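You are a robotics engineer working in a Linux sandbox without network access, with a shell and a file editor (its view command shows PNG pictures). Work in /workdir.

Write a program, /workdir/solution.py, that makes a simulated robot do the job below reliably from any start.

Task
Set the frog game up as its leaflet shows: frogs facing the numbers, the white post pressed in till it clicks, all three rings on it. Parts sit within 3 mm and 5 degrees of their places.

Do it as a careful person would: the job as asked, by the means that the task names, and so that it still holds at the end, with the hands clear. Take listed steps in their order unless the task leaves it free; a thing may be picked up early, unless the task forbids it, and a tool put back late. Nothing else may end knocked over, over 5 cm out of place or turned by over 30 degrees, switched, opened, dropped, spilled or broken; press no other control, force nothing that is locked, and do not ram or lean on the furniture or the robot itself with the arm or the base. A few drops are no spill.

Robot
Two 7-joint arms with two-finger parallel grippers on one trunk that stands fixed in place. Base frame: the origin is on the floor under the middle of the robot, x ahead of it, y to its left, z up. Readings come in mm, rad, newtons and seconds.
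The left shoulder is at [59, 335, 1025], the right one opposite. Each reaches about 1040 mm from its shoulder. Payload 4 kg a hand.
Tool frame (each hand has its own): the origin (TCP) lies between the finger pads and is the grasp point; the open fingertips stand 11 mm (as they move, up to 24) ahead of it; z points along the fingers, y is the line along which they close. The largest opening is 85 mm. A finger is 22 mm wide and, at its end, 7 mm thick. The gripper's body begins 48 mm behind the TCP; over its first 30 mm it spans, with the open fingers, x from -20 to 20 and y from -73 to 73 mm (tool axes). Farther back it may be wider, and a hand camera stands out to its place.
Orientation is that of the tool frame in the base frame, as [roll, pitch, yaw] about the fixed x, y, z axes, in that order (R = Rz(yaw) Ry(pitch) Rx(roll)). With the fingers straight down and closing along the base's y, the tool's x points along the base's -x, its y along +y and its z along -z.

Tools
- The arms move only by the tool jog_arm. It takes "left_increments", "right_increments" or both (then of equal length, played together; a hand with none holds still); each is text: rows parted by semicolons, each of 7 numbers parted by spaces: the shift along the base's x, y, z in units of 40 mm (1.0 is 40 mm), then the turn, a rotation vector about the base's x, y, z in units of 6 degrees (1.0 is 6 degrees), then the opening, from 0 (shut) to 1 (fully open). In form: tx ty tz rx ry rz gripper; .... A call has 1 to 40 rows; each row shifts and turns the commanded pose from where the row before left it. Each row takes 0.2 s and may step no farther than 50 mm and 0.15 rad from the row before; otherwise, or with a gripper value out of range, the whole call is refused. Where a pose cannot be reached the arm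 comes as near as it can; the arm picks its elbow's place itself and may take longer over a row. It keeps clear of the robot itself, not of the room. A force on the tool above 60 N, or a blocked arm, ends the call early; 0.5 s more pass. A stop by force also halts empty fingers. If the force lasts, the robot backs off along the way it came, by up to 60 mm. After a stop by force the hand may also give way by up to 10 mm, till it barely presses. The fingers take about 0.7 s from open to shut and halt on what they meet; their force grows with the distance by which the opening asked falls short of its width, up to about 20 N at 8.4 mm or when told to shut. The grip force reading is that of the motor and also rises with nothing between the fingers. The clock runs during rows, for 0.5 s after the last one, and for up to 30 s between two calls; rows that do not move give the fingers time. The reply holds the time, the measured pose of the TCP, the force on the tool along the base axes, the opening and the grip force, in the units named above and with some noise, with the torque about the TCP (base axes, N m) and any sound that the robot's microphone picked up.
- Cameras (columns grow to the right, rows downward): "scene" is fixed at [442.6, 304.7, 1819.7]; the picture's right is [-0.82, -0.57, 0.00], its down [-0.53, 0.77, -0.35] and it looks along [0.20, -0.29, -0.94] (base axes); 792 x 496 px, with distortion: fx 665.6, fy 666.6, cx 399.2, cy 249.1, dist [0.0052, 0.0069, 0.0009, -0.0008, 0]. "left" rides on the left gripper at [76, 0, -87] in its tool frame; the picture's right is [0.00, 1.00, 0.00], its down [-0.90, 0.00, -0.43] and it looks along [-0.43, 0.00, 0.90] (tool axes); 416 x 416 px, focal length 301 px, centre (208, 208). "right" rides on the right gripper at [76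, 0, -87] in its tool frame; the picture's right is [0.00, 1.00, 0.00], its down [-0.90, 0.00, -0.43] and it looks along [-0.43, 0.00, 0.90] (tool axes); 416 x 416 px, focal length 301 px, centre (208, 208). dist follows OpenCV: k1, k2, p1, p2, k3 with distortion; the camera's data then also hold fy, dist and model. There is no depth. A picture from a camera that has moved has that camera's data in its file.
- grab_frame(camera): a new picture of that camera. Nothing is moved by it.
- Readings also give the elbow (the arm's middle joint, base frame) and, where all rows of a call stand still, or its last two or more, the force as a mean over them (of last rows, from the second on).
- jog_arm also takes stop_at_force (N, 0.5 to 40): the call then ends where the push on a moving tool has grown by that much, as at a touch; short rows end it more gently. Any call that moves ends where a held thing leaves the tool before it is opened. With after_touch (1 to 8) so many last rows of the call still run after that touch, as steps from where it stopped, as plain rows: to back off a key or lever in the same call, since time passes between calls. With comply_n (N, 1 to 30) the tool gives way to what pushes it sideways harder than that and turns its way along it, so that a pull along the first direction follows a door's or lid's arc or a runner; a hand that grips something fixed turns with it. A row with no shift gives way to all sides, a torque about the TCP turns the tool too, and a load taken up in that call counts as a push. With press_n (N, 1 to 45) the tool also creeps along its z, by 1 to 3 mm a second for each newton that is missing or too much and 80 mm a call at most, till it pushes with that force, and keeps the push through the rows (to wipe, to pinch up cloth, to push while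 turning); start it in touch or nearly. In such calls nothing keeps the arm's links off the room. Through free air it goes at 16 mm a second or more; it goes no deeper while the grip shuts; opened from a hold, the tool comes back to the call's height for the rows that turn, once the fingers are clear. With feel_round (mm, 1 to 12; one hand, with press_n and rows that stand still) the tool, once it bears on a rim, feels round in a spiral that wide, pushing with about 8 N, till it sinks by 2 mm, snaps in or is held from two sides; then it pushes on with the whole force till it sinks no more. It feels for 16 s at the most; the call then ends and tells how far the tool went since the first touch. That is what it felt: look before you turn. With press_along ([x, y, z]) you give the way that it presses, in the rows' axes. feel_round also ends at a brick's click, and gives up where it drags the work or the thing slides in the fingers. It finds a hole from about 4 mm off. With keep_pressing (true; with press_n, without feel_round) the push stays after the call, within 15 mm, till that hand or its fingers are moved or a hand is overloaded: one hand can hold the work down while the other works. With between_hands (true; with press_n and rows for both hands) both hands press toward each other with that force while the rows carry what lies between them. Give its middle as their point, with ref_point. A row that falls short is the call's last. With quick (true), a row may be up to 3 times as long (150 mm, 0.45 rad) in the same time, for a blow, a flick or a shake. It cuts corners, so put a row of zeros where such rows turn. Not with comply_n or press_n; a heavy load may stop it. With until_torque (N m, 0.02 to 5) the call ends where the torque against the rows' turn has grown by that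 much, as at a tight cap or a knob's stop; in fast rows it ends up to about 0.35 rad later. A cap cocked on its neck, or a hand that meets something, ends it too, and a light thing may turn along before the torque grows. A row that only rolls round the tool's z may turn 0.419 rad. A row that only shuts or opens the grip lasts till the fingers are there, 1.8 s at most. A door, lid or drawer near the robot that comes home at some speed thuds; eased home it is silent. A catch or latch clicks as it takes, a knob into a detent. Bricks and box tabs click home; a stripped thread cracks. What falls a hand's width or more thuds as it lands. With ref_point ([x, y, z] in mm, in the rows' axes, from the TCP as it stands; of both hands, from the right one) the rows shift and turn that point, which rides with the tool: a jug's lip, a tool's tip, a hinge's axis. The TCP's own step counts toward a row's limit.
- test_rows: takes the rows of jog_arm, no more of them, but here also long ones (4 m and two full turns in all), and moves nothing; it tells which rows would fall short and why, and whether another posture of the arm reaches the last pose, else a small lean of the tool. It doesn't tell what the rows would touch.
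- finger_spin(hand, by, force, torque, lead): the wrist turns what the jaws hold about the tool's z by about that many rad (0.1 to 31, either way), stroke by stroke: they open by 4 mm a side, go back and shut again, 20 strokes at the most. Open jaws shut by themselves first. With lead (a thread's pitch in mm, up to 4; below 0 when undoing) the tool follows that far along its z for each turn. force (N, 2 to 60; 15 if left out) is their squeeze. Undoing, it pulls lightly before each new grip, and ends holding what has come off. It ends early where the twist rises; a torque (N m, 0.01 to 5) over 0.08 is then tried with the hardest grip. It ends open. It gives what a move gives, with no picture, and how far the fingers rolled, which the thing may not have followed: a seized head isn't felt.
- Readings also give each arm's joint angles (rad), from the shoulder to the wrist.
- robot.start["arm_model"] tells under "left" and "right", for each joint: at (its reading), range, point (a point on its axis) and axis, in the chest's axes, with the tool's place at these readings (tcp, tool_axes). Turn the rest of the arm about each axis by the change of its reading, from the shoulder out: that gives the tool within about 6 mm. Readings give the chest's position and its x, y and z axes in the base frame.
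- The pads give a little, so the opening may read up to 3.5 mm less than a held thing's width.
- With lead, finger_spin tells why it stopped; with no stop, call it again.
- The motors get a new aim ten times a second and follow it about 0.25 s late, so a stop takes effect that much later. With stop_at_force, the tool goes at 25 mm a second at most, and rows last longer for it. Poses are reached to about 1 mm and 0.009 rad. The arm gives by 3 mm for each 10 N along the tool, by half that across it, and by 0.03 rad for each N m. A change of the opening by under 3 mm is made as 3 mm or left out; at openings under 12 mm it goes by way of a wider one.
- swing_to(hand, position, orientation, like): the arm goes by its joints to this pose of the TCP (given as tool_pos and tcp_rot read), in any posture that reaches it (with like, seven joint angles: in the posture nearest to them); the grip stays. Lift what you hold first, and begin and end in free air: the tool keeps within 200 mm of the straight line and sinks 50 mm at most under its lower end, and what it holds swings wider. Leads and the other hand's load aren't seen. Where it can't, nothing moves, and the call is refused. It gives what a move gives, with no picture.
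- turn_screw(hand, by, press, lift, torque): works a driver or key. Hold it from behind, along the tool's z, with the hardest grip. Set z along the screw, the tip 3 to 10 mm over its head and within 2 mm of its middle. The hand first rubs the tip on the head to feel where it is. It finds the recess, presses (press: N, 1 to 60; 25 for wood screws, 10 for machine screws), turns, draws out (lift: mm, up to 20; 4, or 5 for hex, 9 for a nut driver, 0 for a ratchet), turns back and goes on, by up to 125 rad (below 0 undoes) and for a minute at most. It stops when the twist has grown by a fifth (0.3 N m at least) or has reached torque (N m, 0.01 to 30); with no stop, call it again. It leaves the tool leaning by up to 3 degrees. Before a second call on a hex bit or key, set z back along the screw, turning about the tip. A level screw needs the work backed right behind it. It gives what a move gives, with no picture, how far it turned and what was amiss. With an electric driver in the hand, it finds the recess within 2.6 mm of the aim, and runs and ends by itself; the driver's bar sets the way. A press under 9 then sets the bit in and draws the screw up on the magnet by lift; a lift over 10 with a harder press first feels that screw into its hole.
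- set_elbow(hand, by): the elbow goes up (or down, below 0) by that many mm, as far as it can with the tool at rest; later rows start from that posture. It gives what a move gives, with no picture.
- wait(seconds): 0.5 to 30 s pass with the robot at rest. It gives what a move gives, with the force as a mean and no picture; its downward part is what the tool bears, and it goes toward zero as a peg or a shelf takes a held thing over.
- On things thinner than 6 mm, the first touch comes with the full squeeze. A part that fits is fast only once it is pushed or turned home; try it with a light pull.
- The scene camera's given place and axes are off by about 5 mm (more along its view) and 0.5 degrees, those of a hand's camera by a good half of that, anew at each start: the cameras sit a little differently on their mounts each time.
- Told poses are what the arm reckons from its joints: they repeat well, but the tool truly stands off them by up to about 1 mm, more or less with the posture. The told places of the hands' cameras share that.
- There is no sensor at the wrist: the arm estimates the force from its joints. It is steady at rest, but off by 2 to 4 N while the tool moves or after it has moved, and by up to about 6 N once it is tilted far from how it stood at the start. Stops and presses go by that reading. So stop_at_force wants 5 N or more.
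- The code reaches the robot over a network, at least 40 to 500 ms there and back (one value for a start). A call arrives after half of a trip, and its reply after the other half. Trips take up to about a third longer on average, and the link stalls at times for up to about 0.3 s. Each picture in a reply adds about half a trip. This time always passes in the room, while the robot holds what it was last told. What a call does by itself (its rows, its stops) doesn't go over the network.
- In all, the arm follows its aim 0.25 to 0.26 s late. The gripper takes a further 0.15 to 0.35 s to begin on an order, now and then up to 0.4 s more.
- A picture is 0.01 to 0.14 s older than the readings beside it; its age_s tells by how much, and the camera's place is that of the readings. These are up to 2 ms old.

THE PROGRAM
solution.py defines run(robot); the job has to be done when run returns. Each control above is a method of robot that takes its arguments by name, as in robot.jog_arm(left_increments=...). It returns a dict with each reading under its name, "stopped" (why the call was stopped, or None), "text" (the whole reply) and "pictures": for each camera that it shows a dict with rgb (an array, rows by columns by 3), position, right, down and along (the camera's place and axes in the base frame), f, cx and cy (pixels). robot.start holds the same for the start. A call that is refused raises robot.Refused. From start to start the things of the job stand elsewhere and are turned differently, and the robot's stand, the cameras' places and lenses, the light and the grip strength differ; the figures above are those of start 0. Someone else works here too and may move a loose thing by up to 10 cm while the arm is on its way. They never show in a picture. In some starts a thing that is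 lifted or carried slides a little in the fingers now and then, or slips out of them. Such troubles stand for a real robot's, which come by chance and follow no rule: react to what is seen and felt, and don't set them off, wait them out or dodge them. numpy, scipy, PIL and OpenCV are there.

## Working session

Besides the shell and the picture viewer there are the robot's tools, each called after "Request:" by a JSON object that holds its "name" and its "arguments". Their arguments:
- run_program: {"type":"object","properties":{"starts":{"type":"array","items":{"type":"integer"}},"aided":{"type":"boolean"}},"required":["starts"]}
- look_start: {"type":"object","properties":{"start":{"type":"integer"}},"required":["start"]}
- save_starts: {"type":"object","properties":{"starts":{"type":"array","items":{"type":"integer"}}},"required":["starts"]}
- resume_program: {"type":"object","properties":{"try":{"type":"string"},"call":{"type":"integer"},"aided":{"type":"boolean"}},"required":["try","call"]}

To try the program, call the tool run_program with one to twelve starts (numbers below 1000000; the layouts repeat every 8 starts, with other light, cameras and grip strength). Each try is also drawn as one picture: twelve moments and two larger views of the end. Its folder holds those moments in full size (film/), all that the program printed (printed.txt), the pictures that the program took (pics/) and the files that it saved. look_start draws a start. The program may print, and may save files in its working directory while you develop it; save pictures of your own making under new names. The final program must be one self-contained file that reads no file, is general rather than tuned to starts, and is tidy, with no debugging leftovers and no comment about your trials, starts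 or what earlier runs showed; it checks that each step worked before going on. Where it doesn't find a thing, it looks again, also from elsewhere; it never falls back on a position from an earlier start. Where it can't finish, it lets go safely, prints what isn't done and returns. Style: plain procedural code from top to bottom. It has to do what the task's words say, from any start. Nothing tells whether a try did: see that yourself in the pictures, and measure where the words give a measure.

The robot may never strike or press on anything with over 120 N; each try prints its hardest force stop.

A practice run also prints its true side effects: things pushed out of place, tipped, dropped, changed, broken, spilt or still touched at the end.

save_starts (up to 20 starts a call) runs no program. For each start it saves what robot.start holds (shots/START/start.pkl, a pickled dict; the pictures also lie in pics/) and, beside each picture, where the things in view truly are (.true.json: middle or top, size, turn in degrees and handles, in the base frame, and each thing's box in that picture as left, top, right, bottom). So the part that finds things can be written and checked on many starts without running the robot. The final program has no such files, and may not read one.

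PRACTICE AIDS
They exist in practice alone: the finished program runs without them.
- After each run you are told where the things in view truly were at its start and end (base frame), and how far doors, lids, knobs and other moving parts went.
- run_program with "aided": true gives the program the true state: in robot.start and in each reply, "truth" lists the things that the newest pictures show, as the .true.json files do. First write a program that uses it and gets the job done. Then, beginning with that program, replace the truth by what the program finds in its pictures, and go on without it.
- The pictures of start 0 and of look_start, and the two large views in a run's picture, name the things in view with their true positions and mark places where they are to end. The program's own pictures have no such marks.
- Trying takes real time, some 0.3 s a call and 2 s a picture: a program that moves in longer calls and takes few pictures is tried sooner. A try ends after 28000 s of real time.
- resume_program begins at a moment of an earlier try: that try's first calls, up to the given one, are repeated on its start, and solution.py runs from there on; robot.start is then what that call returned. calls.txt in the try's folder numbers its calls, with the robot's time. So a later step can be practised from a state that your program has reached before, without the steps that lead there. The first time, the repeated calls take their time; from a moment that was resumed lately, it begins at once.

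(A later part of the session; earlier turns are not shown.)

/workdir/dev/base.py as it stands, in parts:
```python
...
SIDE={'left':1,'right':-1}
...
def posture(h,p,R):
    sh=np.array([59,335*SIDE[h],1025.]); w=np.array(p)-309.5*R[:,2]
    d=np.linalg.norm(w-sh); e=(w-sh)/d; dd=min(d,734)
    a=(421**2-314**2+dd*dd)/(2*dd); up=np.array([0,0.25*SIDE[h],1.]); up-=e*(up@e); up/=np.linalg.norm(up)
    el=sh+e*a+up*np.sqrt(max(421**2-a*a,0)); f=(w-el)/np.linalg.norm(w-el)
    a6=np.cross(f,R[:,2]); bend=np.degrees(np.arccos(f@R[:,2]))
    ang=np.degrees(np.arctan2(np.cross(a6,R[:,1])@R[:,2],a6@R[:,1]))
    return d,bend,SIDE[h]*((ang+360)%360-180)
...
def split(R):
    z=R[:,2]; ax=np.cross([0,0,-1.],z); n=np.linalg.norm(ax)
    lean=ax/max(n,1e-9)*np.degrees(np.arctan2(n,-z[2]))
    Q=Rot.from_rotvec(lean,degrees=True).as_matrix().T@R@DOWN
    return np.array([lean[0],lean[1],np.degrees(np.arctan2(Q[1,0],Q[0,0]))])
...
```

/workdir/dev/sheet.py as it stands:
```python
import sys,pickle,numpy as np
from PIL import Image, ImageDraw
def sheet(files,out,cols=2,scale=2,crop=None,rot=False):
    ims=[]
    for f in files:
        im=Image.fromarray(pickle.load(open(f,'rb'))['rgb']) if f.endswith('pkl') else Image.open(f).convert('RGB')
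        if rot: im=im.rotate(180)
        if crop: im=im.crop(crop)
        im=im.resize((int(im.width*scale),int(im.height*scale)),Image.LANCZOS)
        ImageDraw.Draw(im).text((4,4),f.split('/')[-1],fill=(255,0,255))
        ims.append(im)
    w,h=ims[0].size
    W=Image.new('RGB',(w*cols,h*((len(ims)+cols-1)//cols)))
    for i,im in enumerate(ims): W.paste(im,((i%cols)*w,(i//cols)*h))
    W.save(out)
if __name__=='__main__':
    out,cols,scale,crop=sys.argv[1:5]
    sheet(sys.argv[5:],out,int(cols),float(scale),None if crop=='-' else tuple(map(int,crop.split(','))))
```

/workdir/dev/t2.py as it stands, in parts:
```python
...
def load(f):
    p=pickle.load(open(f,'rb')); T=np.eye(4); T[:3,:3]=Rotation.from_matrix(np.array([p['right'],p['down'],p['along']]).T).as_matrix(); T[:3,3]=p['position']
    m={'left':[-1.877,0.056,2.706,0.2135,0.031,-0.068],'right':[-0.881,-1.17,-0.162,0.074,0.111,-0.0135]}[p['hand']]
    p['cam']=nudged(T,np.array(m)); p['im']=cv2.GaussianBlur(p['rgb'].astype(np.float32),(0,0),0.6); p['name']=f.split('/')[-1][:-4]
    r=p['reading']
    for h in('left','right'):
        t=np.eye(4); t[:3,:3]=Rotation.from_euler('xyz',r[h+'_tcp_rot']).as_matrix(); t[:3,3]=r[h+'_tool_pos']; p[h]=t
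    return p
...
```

View /workdir/v/b.png

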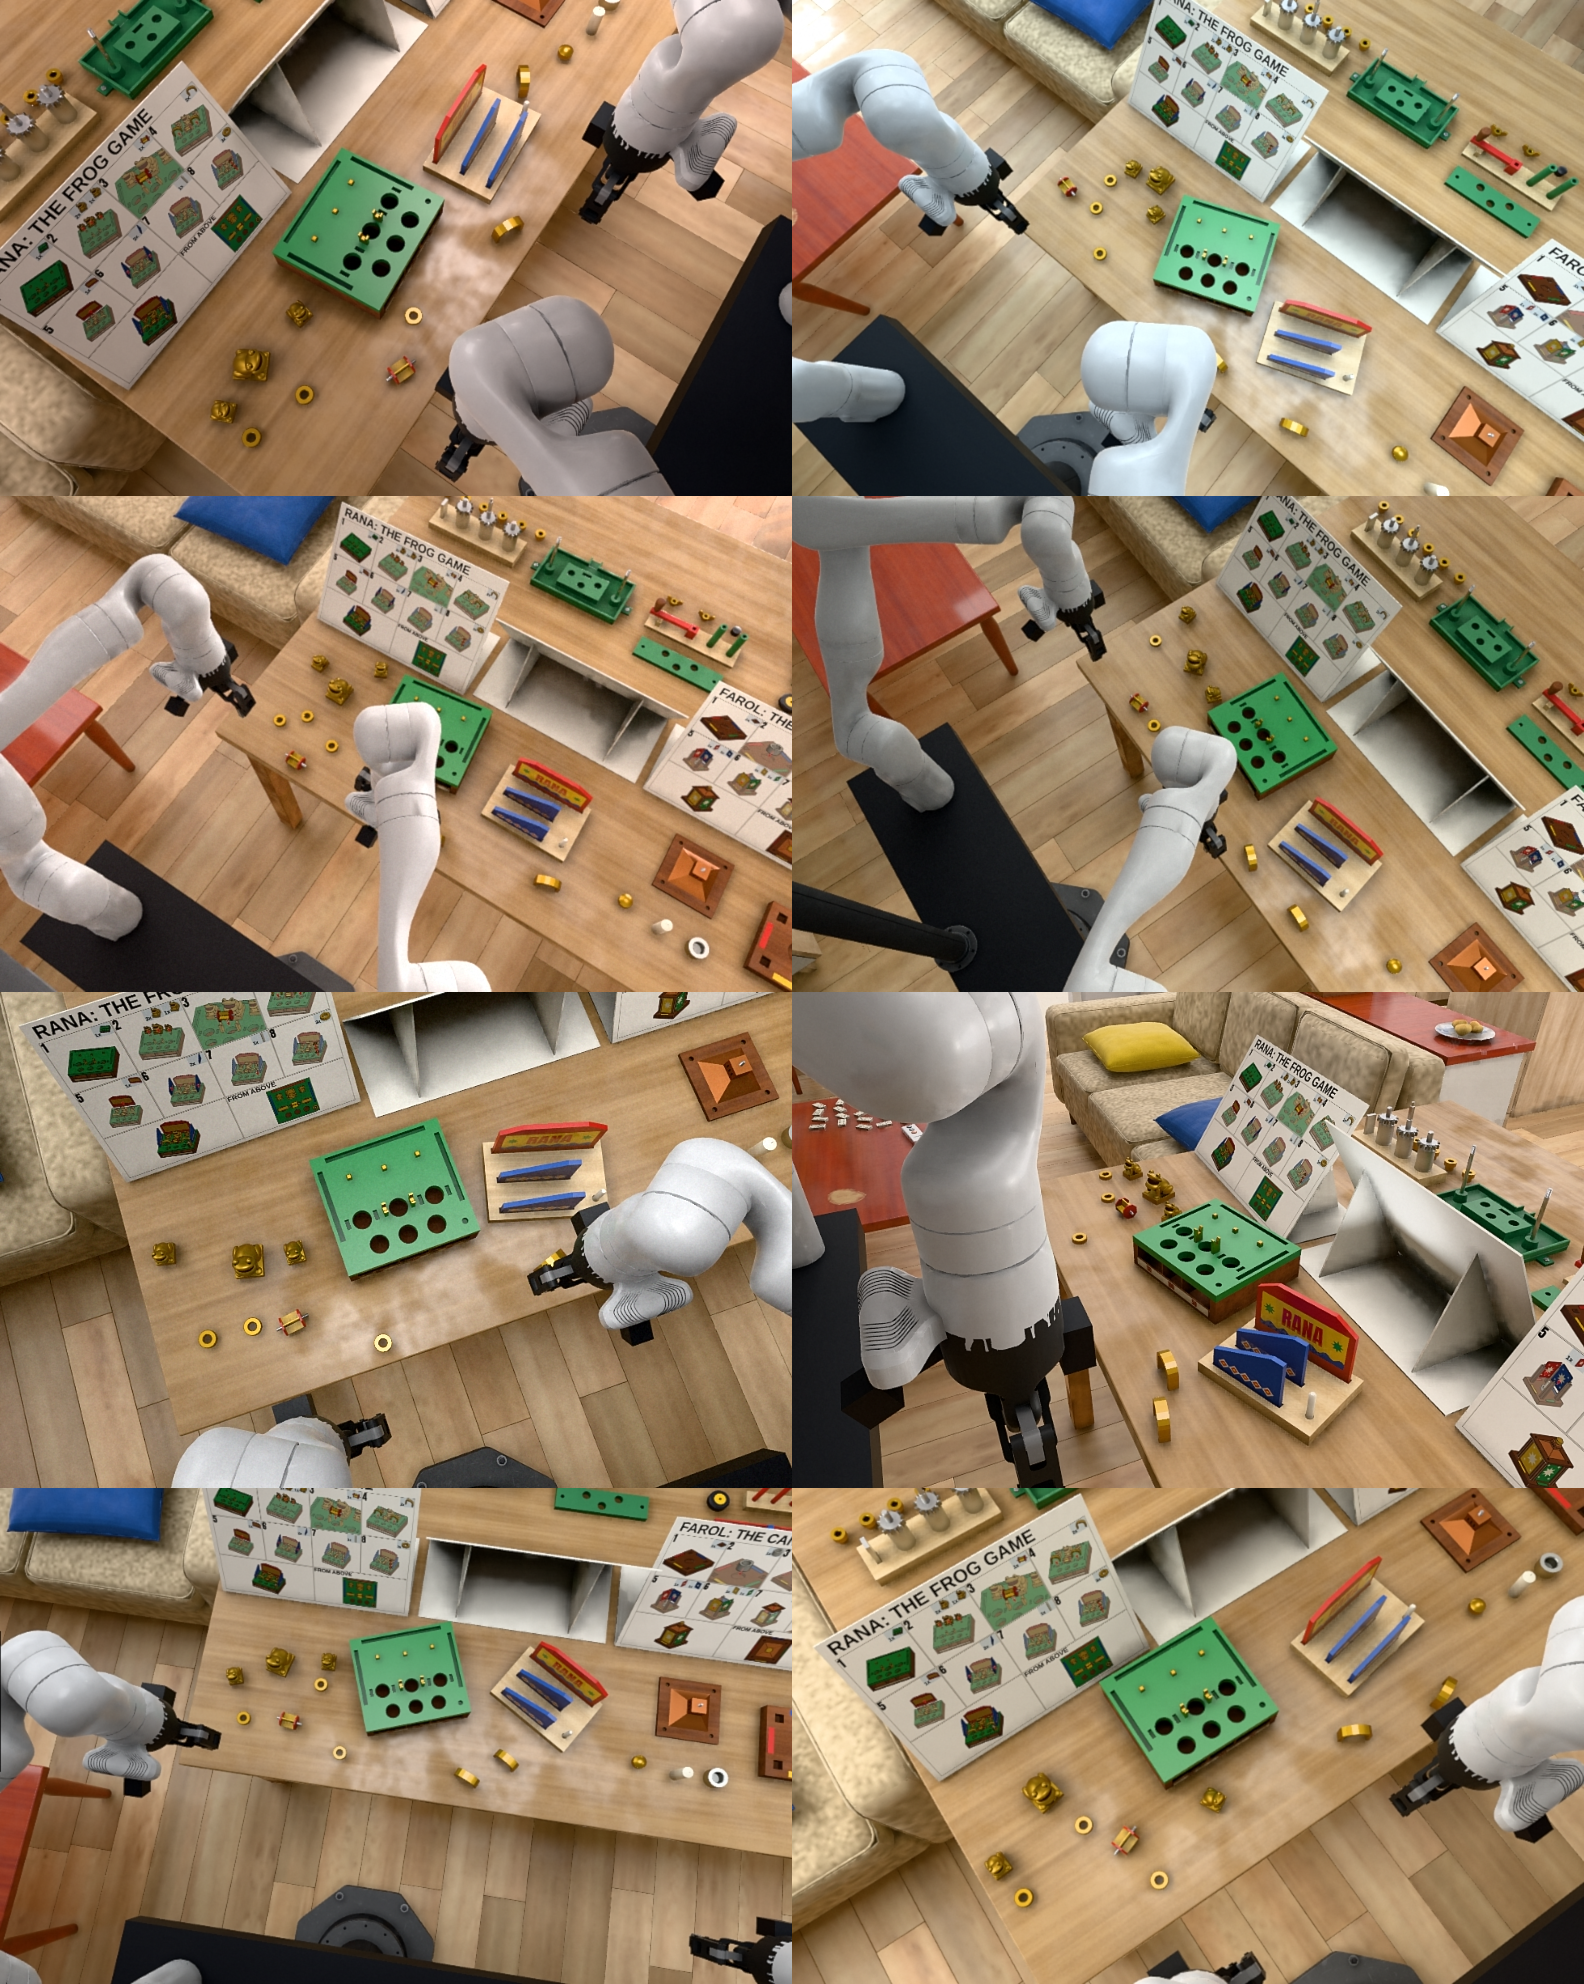

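View /workdir/v/a.png

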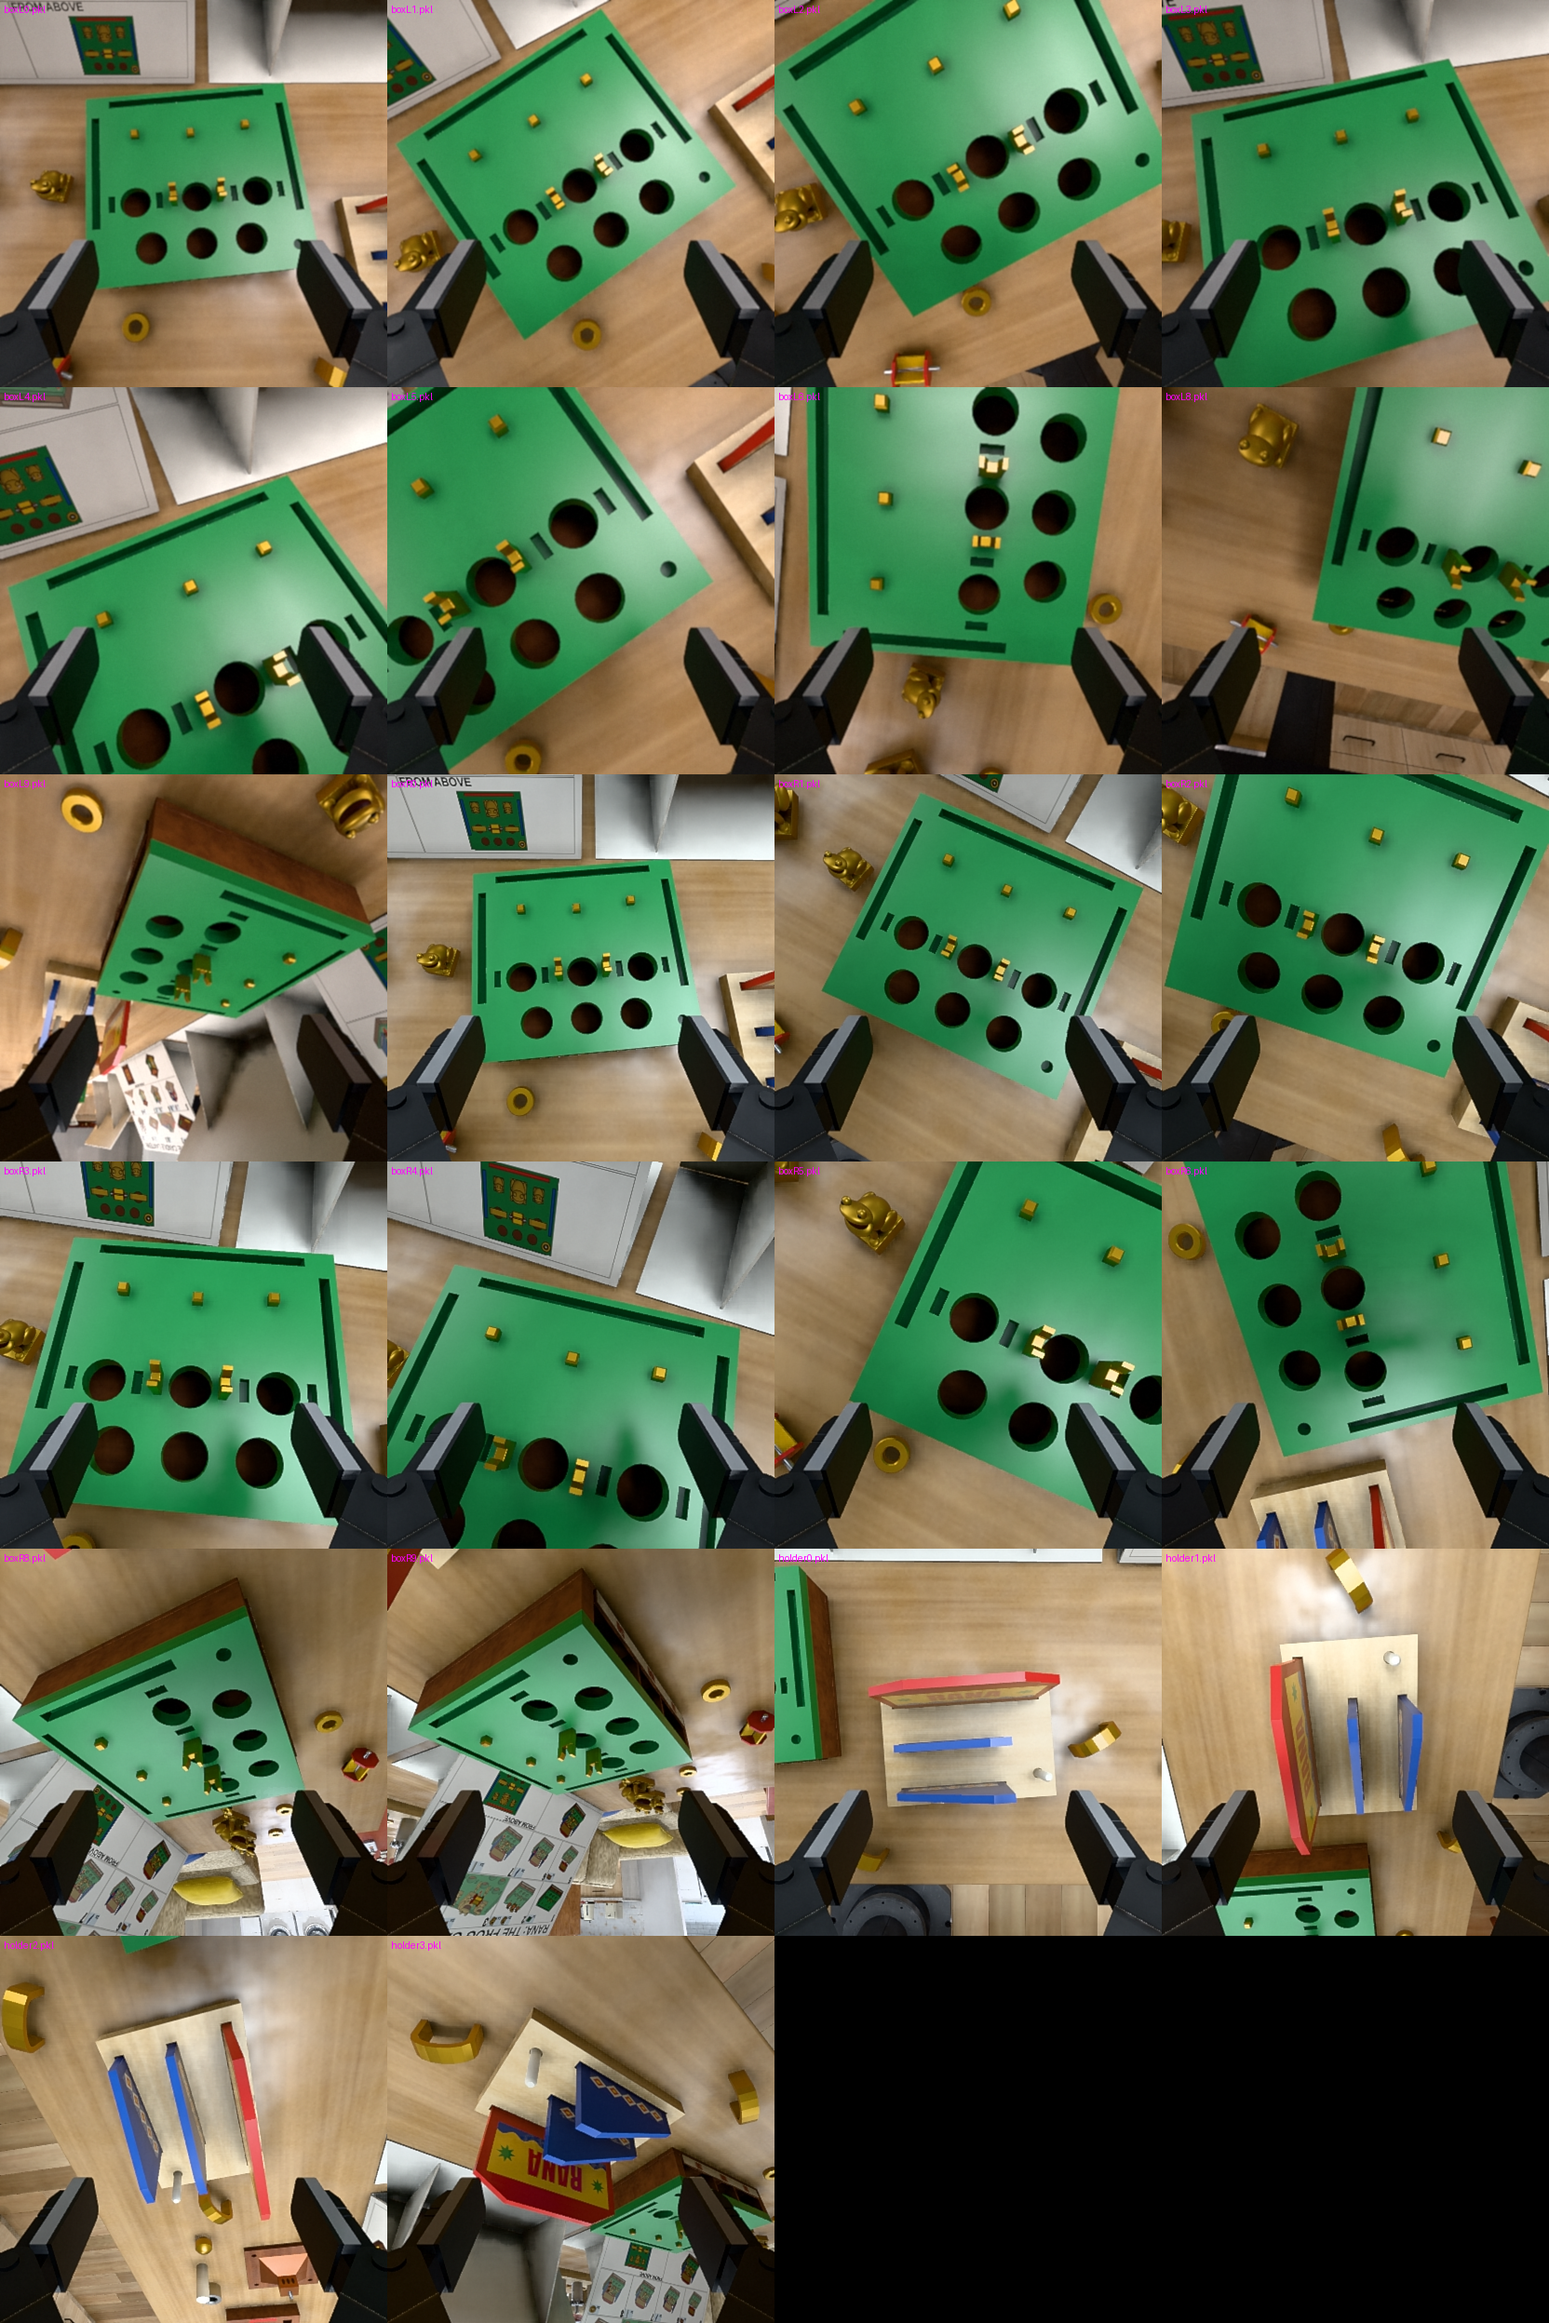

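```bash
cd /workdir; cat > dev/lay.py <<'E'
import json,glob,pickle,numpy as np
for s in range(16):
    th={}
    for f in sorted(glob.glob(f'shots/{s}/pics/*.true.json')):
        for t in json.load(open(f))['things']: th[(t['name'],*t['centre'])]=t
    st=pickle.load(open(f'shots/{s}/start.pkl','rb'))
    b=[t for t in th.values() if 'game box' in t['name']][0]; r=[t for t in th.values() if 'red' in t['name']][0]
    a=np.radians(b['yaw']+90); h=np.radians(r['yaw']+90)
    dR=(b['centre'][0]-59)*np.cos(a)+(b['centre'][1]+335)*np.sin(a)+90
    dL=(b['centre'][0]-59)*np.cos(a)+(b['centre'][1]-335)*np.sin(a)+90
    dH=(r['centre'][0]-59)*np.cos(h)+(r['centre'][1]+335)*np.sin(h)
    print(s,'box',b['centre'],b['yaw']+90,'dR %.0f dL %.0f'%(dR,dL),'red',r['centre'],r['yaw']+90,'dH %.0f'%dH, st['chest position'],st['arm_model']['left']['point'][1], st['left_tool_pos'],st['right_tool_pos'])
    if s<8: print('   ',[(t['name'].replace('brass ','').replace('throwing ','')[:9],*map(int,t['centre'][:2]),int(t['yaw']+90)) for t in th.values() if t not in(b,r) and 'blue' not in t['name']])
E
python3 dev/lay.py; cat runs/008_start8/calls.txt | cut -c1-250 | head -20
```

```text
0 box [739.0, -10.0, 786.0] 5.0 dR 796 dL 737 red [719.0, -281.0, 804.0] 4.0 dH 662 [0.0, 0.0, 1024.6] [59.1, 335.3, 0.0] [421.6, 182.7, 1065.4] [438.6, -137.0, 1079.9]
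    [('bridge', 539, -161, -26), ('bridge', 673, -435, 35), ('big frog', 755, 268, 31), ('small fro', 746, 349, 25), ('small fro', 744, 158, -10), ('paddle sp', 553, 141, -20), ('ring', 686, 356, 12), ('ring', 659, 258, -4), ('ring', 589, 54, 19), ('white rin', 633, -367, 4), ('board hol', 667, -285, 4)]
1 box [719.0, -14.0, 786.0] 21.0 dR 821 dL 581 red [745.0, -269.0, 804.0] 21.0 dH 664 [-0.0, 0.0, 1024.9] [58.0, 335.0, 0.0] [475.5, 263.9, 1045.8] [438.8, -138.3, 1098.7]
    [('bridge', 547, -154, -9), ('bridge', 545, -352, 16), ('big frog', 782, 205, 0), ('small fro', 764, 274, 10), ('small fro', 711, 158, -9), ('paddle sp', 632, 358, -10), ('ring', 710, 297, 18), ('ring', 638, 274, -38), ('ring', 563, 193, 14), ('white rin', 688, -377, 21)]
2 box [739.0, -4.0, 786.0] 7.0 dR 805 dL 724 red [763.0, -293.0, 804.0] 0.0 dH 704 [-0.1, -0.1, 1024.8] [59.3, 335.3, 0.0] [466.7, 278.7, 1091.4] [449.2, -99.5, 1100.7]
    [('bridge', 537, -134, 17), ('bridge', 584, -387, 15), ('big frog', 727, 239, -1), ('small fro', 766, 322, -5), ('small fro', 830, 187, 25), ('paddle sp', 528, 221, -1), ('ring', 592, 315, 2), ('ring', 636, 267, 8), ('ring', 603, 175, 28), ('white rin', 671, -374, 0)]
3 box [740.0, -11.0, 786.0] -5.0 dR 740 dL 799 red [722.0, -279.0, 804.0] 10.0 dH 663 [0.0, 0.1, 1024.7] [56.9, 334.4, 0.0] [474.0, 265.6, 1071.2] [437.9, -140.5, 1046.5]
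    [('bridge', 539, -203, -25), ('bridge', 542, -357, -6), ('big frog', 720, 248, 38), ('small fro', 783, 371, 14), ('small fro', 703, 155, -22), ('paddle sp', 550, 237, 11), ('ring', 678, 358, -7), ('ring', 547, 172, 6), ('ring', 581, 88, 38), ('white rin', 645, -374, 10), ('board hol', 671, -288, 10)]
4 box [737.0, -10.0, 786.0] 1.0 dR 774 dL 762 red [746.0, -278.0, 804.0] -15.0 dH 649 [0.0, -0.1, 1024.9] [59.8, 335.4, 0.0] [425.4, 174.2, 1102.2] [514.2, -174.5, 1032.0]
    [('bridge', 559, -220, 19), ('bridge', 537, -330, -21), ('big frog', 720, 247, -13), ('small fro', 777, 374, -12), ('small fro', 710, 172, -4), ('paddle sp', 602, 208, 8), ('ring', 621, 345, -17), ('ring', 617, 271, -13), ('ring', 525, 80, -6), ('white rin', 636, -330, -15), ('board hol', 696, -264, -15)]
5 box [745.0, -21.0, 786.0] 17.0 dR 838 dL 642 red [764.0, -278.0, 804.0] 23.0 dH 671 [-0.1, -0.1, 1024.8] [60.3, 335.4, 0.0] [420.1, 187.2, 1112.6] [333.3, -544.9, 1063.1]
    [('bridge', 569, -227, -3), ('bridge', 526, -309, -13), ('big frog', 747, 261, 20), ('small fro', 727, 367, 12), ('small fro', 738, 163, 29), ('paddle sp', 662, 223, 10), ('ring', 671, 386, 16), ('ring', 646, 292, -19), ('ring', 549, 170, 21), ('white rin', 711, -387, 23), ('short lan', 625, -620, 0), ('roof knob', 640, -540, 0)]
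6 box [739.0, -33.0, 786.0] 20.0 dR 832 dL 603 red [791.0, -358.0, 804.0] -33.0 dH 626 [-0.1, 0.1, 1024.8] [57.0, 334.4, 0.0] [507.3, 291.2, 1083.3] [329.2, -550.1, 1081.8]
    [('bridge', 551, -183, -24), ('bridge', 600, -260, -33), ('big frog', 741, 253, -14), ('small fro', 696, 344, 18), ('small fro', 758, 148, 3), ('paddle sp', 615, 208, -8), ('ring', 608, 309, 21), ('ring', 707, 157, 13), ('ring', 565, 91, -24), ('white rin', 670, -376, -33), ('short lan', 625, -620, 0)]
7 box [768.0, -8.0, 786.0] -1.0 dR 793 dL 805 red [768.0, -321.0, 804.0] 10.0 dH 701 [0.0, -0.1, 1024.8] [56.4, 334.0, 0.0] [398.4, 228.6, 1094.7] [442.5, -125.0, 1095.8]
    [('bridge', 573, -211, -31), ('bridge', 547, -382, 23), ('big frog', 779, 273, 12), ('small fro', 716, 391, 5), ('small fro', 613, 47, 28), ('paddle sp', 636, 202, 20), ('ring', 652, 382, 14), ('ring', 697, 245, 35), ('ring', 555, 191, 24), ('white rin', 691, -416, 10)]
8 box [739.0, -10.0, 786.0] 5.0 dR 796 dL 737 red [719.0, -281.0, 804.0] 4.0 dH 662 [-0.0, -0.1, 1024.8] [59.4, 335.3, 0.0] [424.5, 178.3, 1094.1] [433.0, -154.9, 1099.0]
9 box [719.0, -15.0, 786.0] 21.0 dR 821 dL 581 red [745.0, -269.0, 804.0] 21.0 dH 664 [0.1, -0.1, 1024.8] [56.3, 333.9, 0.0] [491.9, 330.8, 1075.4] [531.3, -114.6, 1007.4]
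10 box [739.0, -3.0, 786.0] 7.0 dR 805 dL 724 red [763.0, -293.0, 804.0] 0.0 dH 704 [0.0, 0.2, 1024.7] [57.0, 334.4, 0.0] [471.7, 269.4, 1106.2] [434.2, -151.0, 1069.4]
11 box [740.0, -11.0, 786.0] -5.0 dR 740 dL 799 red [722.0, -279.0, 804.0] 10.0 dH 663 [0.1, -0.1, 1024.7] [63.9, 326.3, 0.0] [459.0, 291.2, 1060.7] [530.4, -116.8, 1023.4]
12 box [737.0, -10.0, 786.0] 1.0 dR 774 dL 762 red [746.0, -278.0, 804.0] -15.0 dH 649 [-0.0, -0.1, 1024.8] [59.0, 335.3, 0.0] [408.5, 210.9, 1092.9] [436.9, -143.3, 1089.0]
13 box [745.0, -21.0, 786.0] 17.0 dR 838 dL 642 red [764.0, -278.0, 804.0] 23.0 dH 671 [0.2, -0.0, 1024.9] [60.1, 335.4, 0.0] [412.4, 202.9, 1085.8] [516.9, -167.5, 1005.2]
14 box [739.0, -33.0, 786.0] 20.0 dR 832 dL 603 red [791.0, -358.0, 804.0] -33.0 dH 626 [0.0, 0.2, 1024.7] [59.9, 335.4, 0.0] [410.9, 205.9, 1106.4] [515.4, -171.3, 1014.0]
15 box [768.0, -8.0, 786.0] -1.0 dR 793 dL 805 red [768.0, -321.0, 804.0] 10.0 dH 701 [0.1, -0.1, 1024.8] [59.1, 335.3, 0.0] [395.4, 234.6, 1110.2] [442.7, -124.1, 1077.3]
1 5.8 s jog_arm
2 11.4 s jog_arm
3 13.2 s jog_arm
4 14.4 s jog_arm
5 15.6 s jog_arm
6 16.8 s jog_arm
7 18.0 s jog_arm
8 19.2 s jog_arm
9 20.4 s jog_arm
10 21.6 s jog_arm
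11 22.8 s jog_arm
12 24.0 s jog_arm
13 25.1 s jog_arm
14 26.4 s jog_arm
15 27.5 s jog_arm
16 28.7 s jog_arm
17 29.9 s jog_arm
18 31.1 s jog_arm
19 34.3 s jog_arm
20 35.9 s jog_arm
```

```bash
cd /workdir; cat > dev/t.py <<'E'
exec(open('dev/base.py').read())
import glob
for f in sorted(glob.glob('runs/00[5-7]*/*.pkl')):
    p=pickle.load(open(f,'rb')); r=p['reading']; h=p['hand']
    P=np.array(r[h+'_tool_pos']); R=Rot.from_euler('xyz', r[h+'_tcp_rot']).as_matrix()
    sh=np.array([59,335*SIDE[h],1025.]); w=P-309.5*R[:,2]; e=(w-sh)/np.linalg.norm(w-sh)
    up=np.array([0,0,1.])-e*e[2]; up/=np.linalg.norm(up); out=np.cross(up,e)*SIDE[h]
    el=np.array(r[h+'_elbow'])-sh
    print(f[5:8],f.split('/')[-1][:10].ljust(10),h[0],'swivel %4.0f'%np.degrees(np.arctan2(el@out,el@up)),np.round(posture(h,P,R)),np.round(np.degrees(r[h+'_joint angles'])), 'zside %.2f'%(R[:,2]@out))
E
python3 dev/t.py | awk 'NR%2==0'; python3 dev/sheet.py v/a.png 4 1 - runs/005_start0/grip*.pkl runs/005_start0/fing.pkl runs/006_start0/*held*.pkl runs/007_start0/*held*.pkl runs/007_start0/red1.pkl runs/007_start0/bridge1.pkl
```

```text
005 boxL1.pkl  l swivel    5 [562.  31. -14.] [23. 39. -6. 82.  5. 29. -0.] zside -0.03
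005 boxL3.pkl  l swivel  -20 [ 506.   28. -108.] [ 54.  46.  30.  96.   6.   1. -36.] zside 0.32
005 boxL5.pkl  l swivel   10 [592.  35. -18.] [ 26.  48. -12.  74.  17.  34. -14.] zside 0.02
005 boxL8.pkl  l swivel   17 [738. 105. -41.] [ 21.  74.  27.   2. -30. 108. -39.] zside -0.06
005 boxR0.pkl  r swivel  -13 [533.  41. -85.] [ 54.  36.  23.  90.  26.  26. -59.] zside 0.42
005 boxR2.pkl  r swivel   13 [634.  55. -10.] [ 18.  49. -15.  62.  15.  55.  -9.] zside 0.00
005 boxR4.pkl  r swivel   -6 [ 526.   15. -100.] [ 31.  46.  10.  91.  35.  -3. -43.] zside 0.08
005 boxR6.pkl  r swivel   47 [691.  75.  62.] [  2.  65. -50.  40.  32.  77.  51.] zside -0.25
005 boxR9.pkl  r swivel   26 [ 531.   34. -111.] [ -16.   43.  -37.   88.   -3.   32. -126.] zside -0.45
005 grip0.pkl  l swivel  -13 [571.  77. -83.] [ 10.  26.  26.  80. -63.  95. -70.] zside -0.81
005 grip2.pkl  l swivel  -13 [570.  77. -83.] [ 10.  26.  26.  80. -63.  95. -70.] zside -0.81
006 big1.pkl   l swivel   12 [512.  50.  10.] [ -6.  40. -17.  93.  14.  49.  14.] zside -0.00
006 big3.pkl   l swivel   16 [561.  68.  42.] [  6.  47. -21.  81.  34.  69.  41.] zside 0.29
006 big5.pkl   l swivel   15 [458.  42. -59.] [-37.  43. -21. 104. -35.  42. -60.] zside -0.60
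006 big7.pkl   l swivel    3 [523.  52. -88.] [ -1.  40.  -3.  91.  -3.  51. -75.] zside -0.08
006 big_held.p l swivel   -3 [627.  55. -62.] [ 14.  50.   6.  64.  13.  50. -49.] zside 0.26
006 big_under. r swivel   12 [505.  70. -43.] [-16.  48. -15.  94. -68.  73. -42.] zside -0.96
006 calL1.pkl  l swivel   28 [694.  74.  60.] [  9.  62. -29.  39.  12.  75.  56.] zside -0.24
006 small0.pkl l swivel   -3 [ 348.   17. -100.] [ 12.  30.   7. 126.  25.  -2. -31.] zside 0.06
006 small2.pkl l swivel    7 [511.  49. -56.] [ -1.  40.  -9.  93.   9.  47. -47.] zside 0.01
006 small4.pkl l swivel   19 [459.  58.  39.] [ 16.  45. -26. 104.  66.  63.  36.] zside 0.59
006 small6.pkl l swivel    3 [ 398.   18. -160.] [  -8.   30.   -5.  116.  -25.   20. -123.] zside -0.19
006 small8.pkl l swivel   28 [649.  89.  20.] [  3.  61. -30.  57.  35.  92.  14.] zside 0.21
006 small_held l swivel   77 [507.  62. 128.] [-38.  75. -84.  93.  17.  40.  69.] zside -0.91
006 spin0.pkl  l swivel   -4 [ 389.   25. -106.] [ 36.  34.   8. 119.  58.   9. -86.] zside 0.22
006 spin2.pkl  l swivel   20 [538.  51. -70.] [  6.  46. -26.  87.  24.  52. -75.] zside 0.01
006 spin4.pkl  l swivel   35 [551.  69.  43.] [ 25.  58. -41.  84.  67.  84.  33.] zside 0.57
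006 spin7.pkl  l swivel   20 [ 538.   50. -104.] [   3.   46.  -27.   87.   19.   51. -109.] zside -0.07
007 blue0.pkl  l swivel    6 [538.  61. -60.] [  0.  42.  -7.  87. -68.  68. -57.] zside -0.90
007 blue2.pkl  l swivel   15 [459.  73. -14.] [ -7.  61. -16. 104. -97.  73. -14.] zside -0.97
007 bridge0.pk l swivel    3 [540.  57. -60.] [  7.  43.  -3.  87. -73.  66. -56.] zside -0.89
007 bridge2.pk l swivel   -2 [401.  73.  -2.] [  12.   54.    3.  116. -120.   87.  -10.] zside -0.86
007 call0.pkl  l swivel   -8 [546.  42. -84.] [ 50.  36.  14.  86.  34.  31. -67.] zside 0.43
007 call2.pkl  l swivel    2 [ 532.   32. -114.] [  7.  38.  -2.  89. -42.  38. -98.] zside -0.44
007 calr1.pkl  r swivel   31 [688.  73.  62.] [  6.  61. -33.  42.  16.  74.  56.] zside -0.24
007 holder0.pk r swivel    5 [503.  40. -29.] [ -2.  24. -10.  95.  12.  36. -15.] zside 0.04
007 holder2.pk r swivel   22 [691.  91.  59.] [  7.  55. -24.  41.  28.  92.  57.] zside 0.15
007 holder4.pk r swivel   25 [528.  63.  69.] [ 10.  41. -38.  89.  58.  71.  62.] zside 0.49
007 post1.pkl  l swivel   15 [351.  70.   5.] [   5.   49.  -18.  125. -137.   70.    5.] zside -0.66
007 red0.pkl   l swivel   10 [530.  62. -55.] [ -8.  45. -13.  89. -64.  66. -53.] zside -0.90
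007 red2.pkl   l swivel   19 [468.  74. -10.] [-10.  67. -18. 102. -93.  72. -10.] zside -0.98
007 ring0.pkl  r swivel   19 [439.  36. -44.] [ -7.  34. -31. 108. -92.  33. -44.] zside -0.74
007 spin0.pkl  r swivel   25 [439.  36. -44.] [-14.  38. -41. 108. -89.  27. -44.] zside -0.75
```

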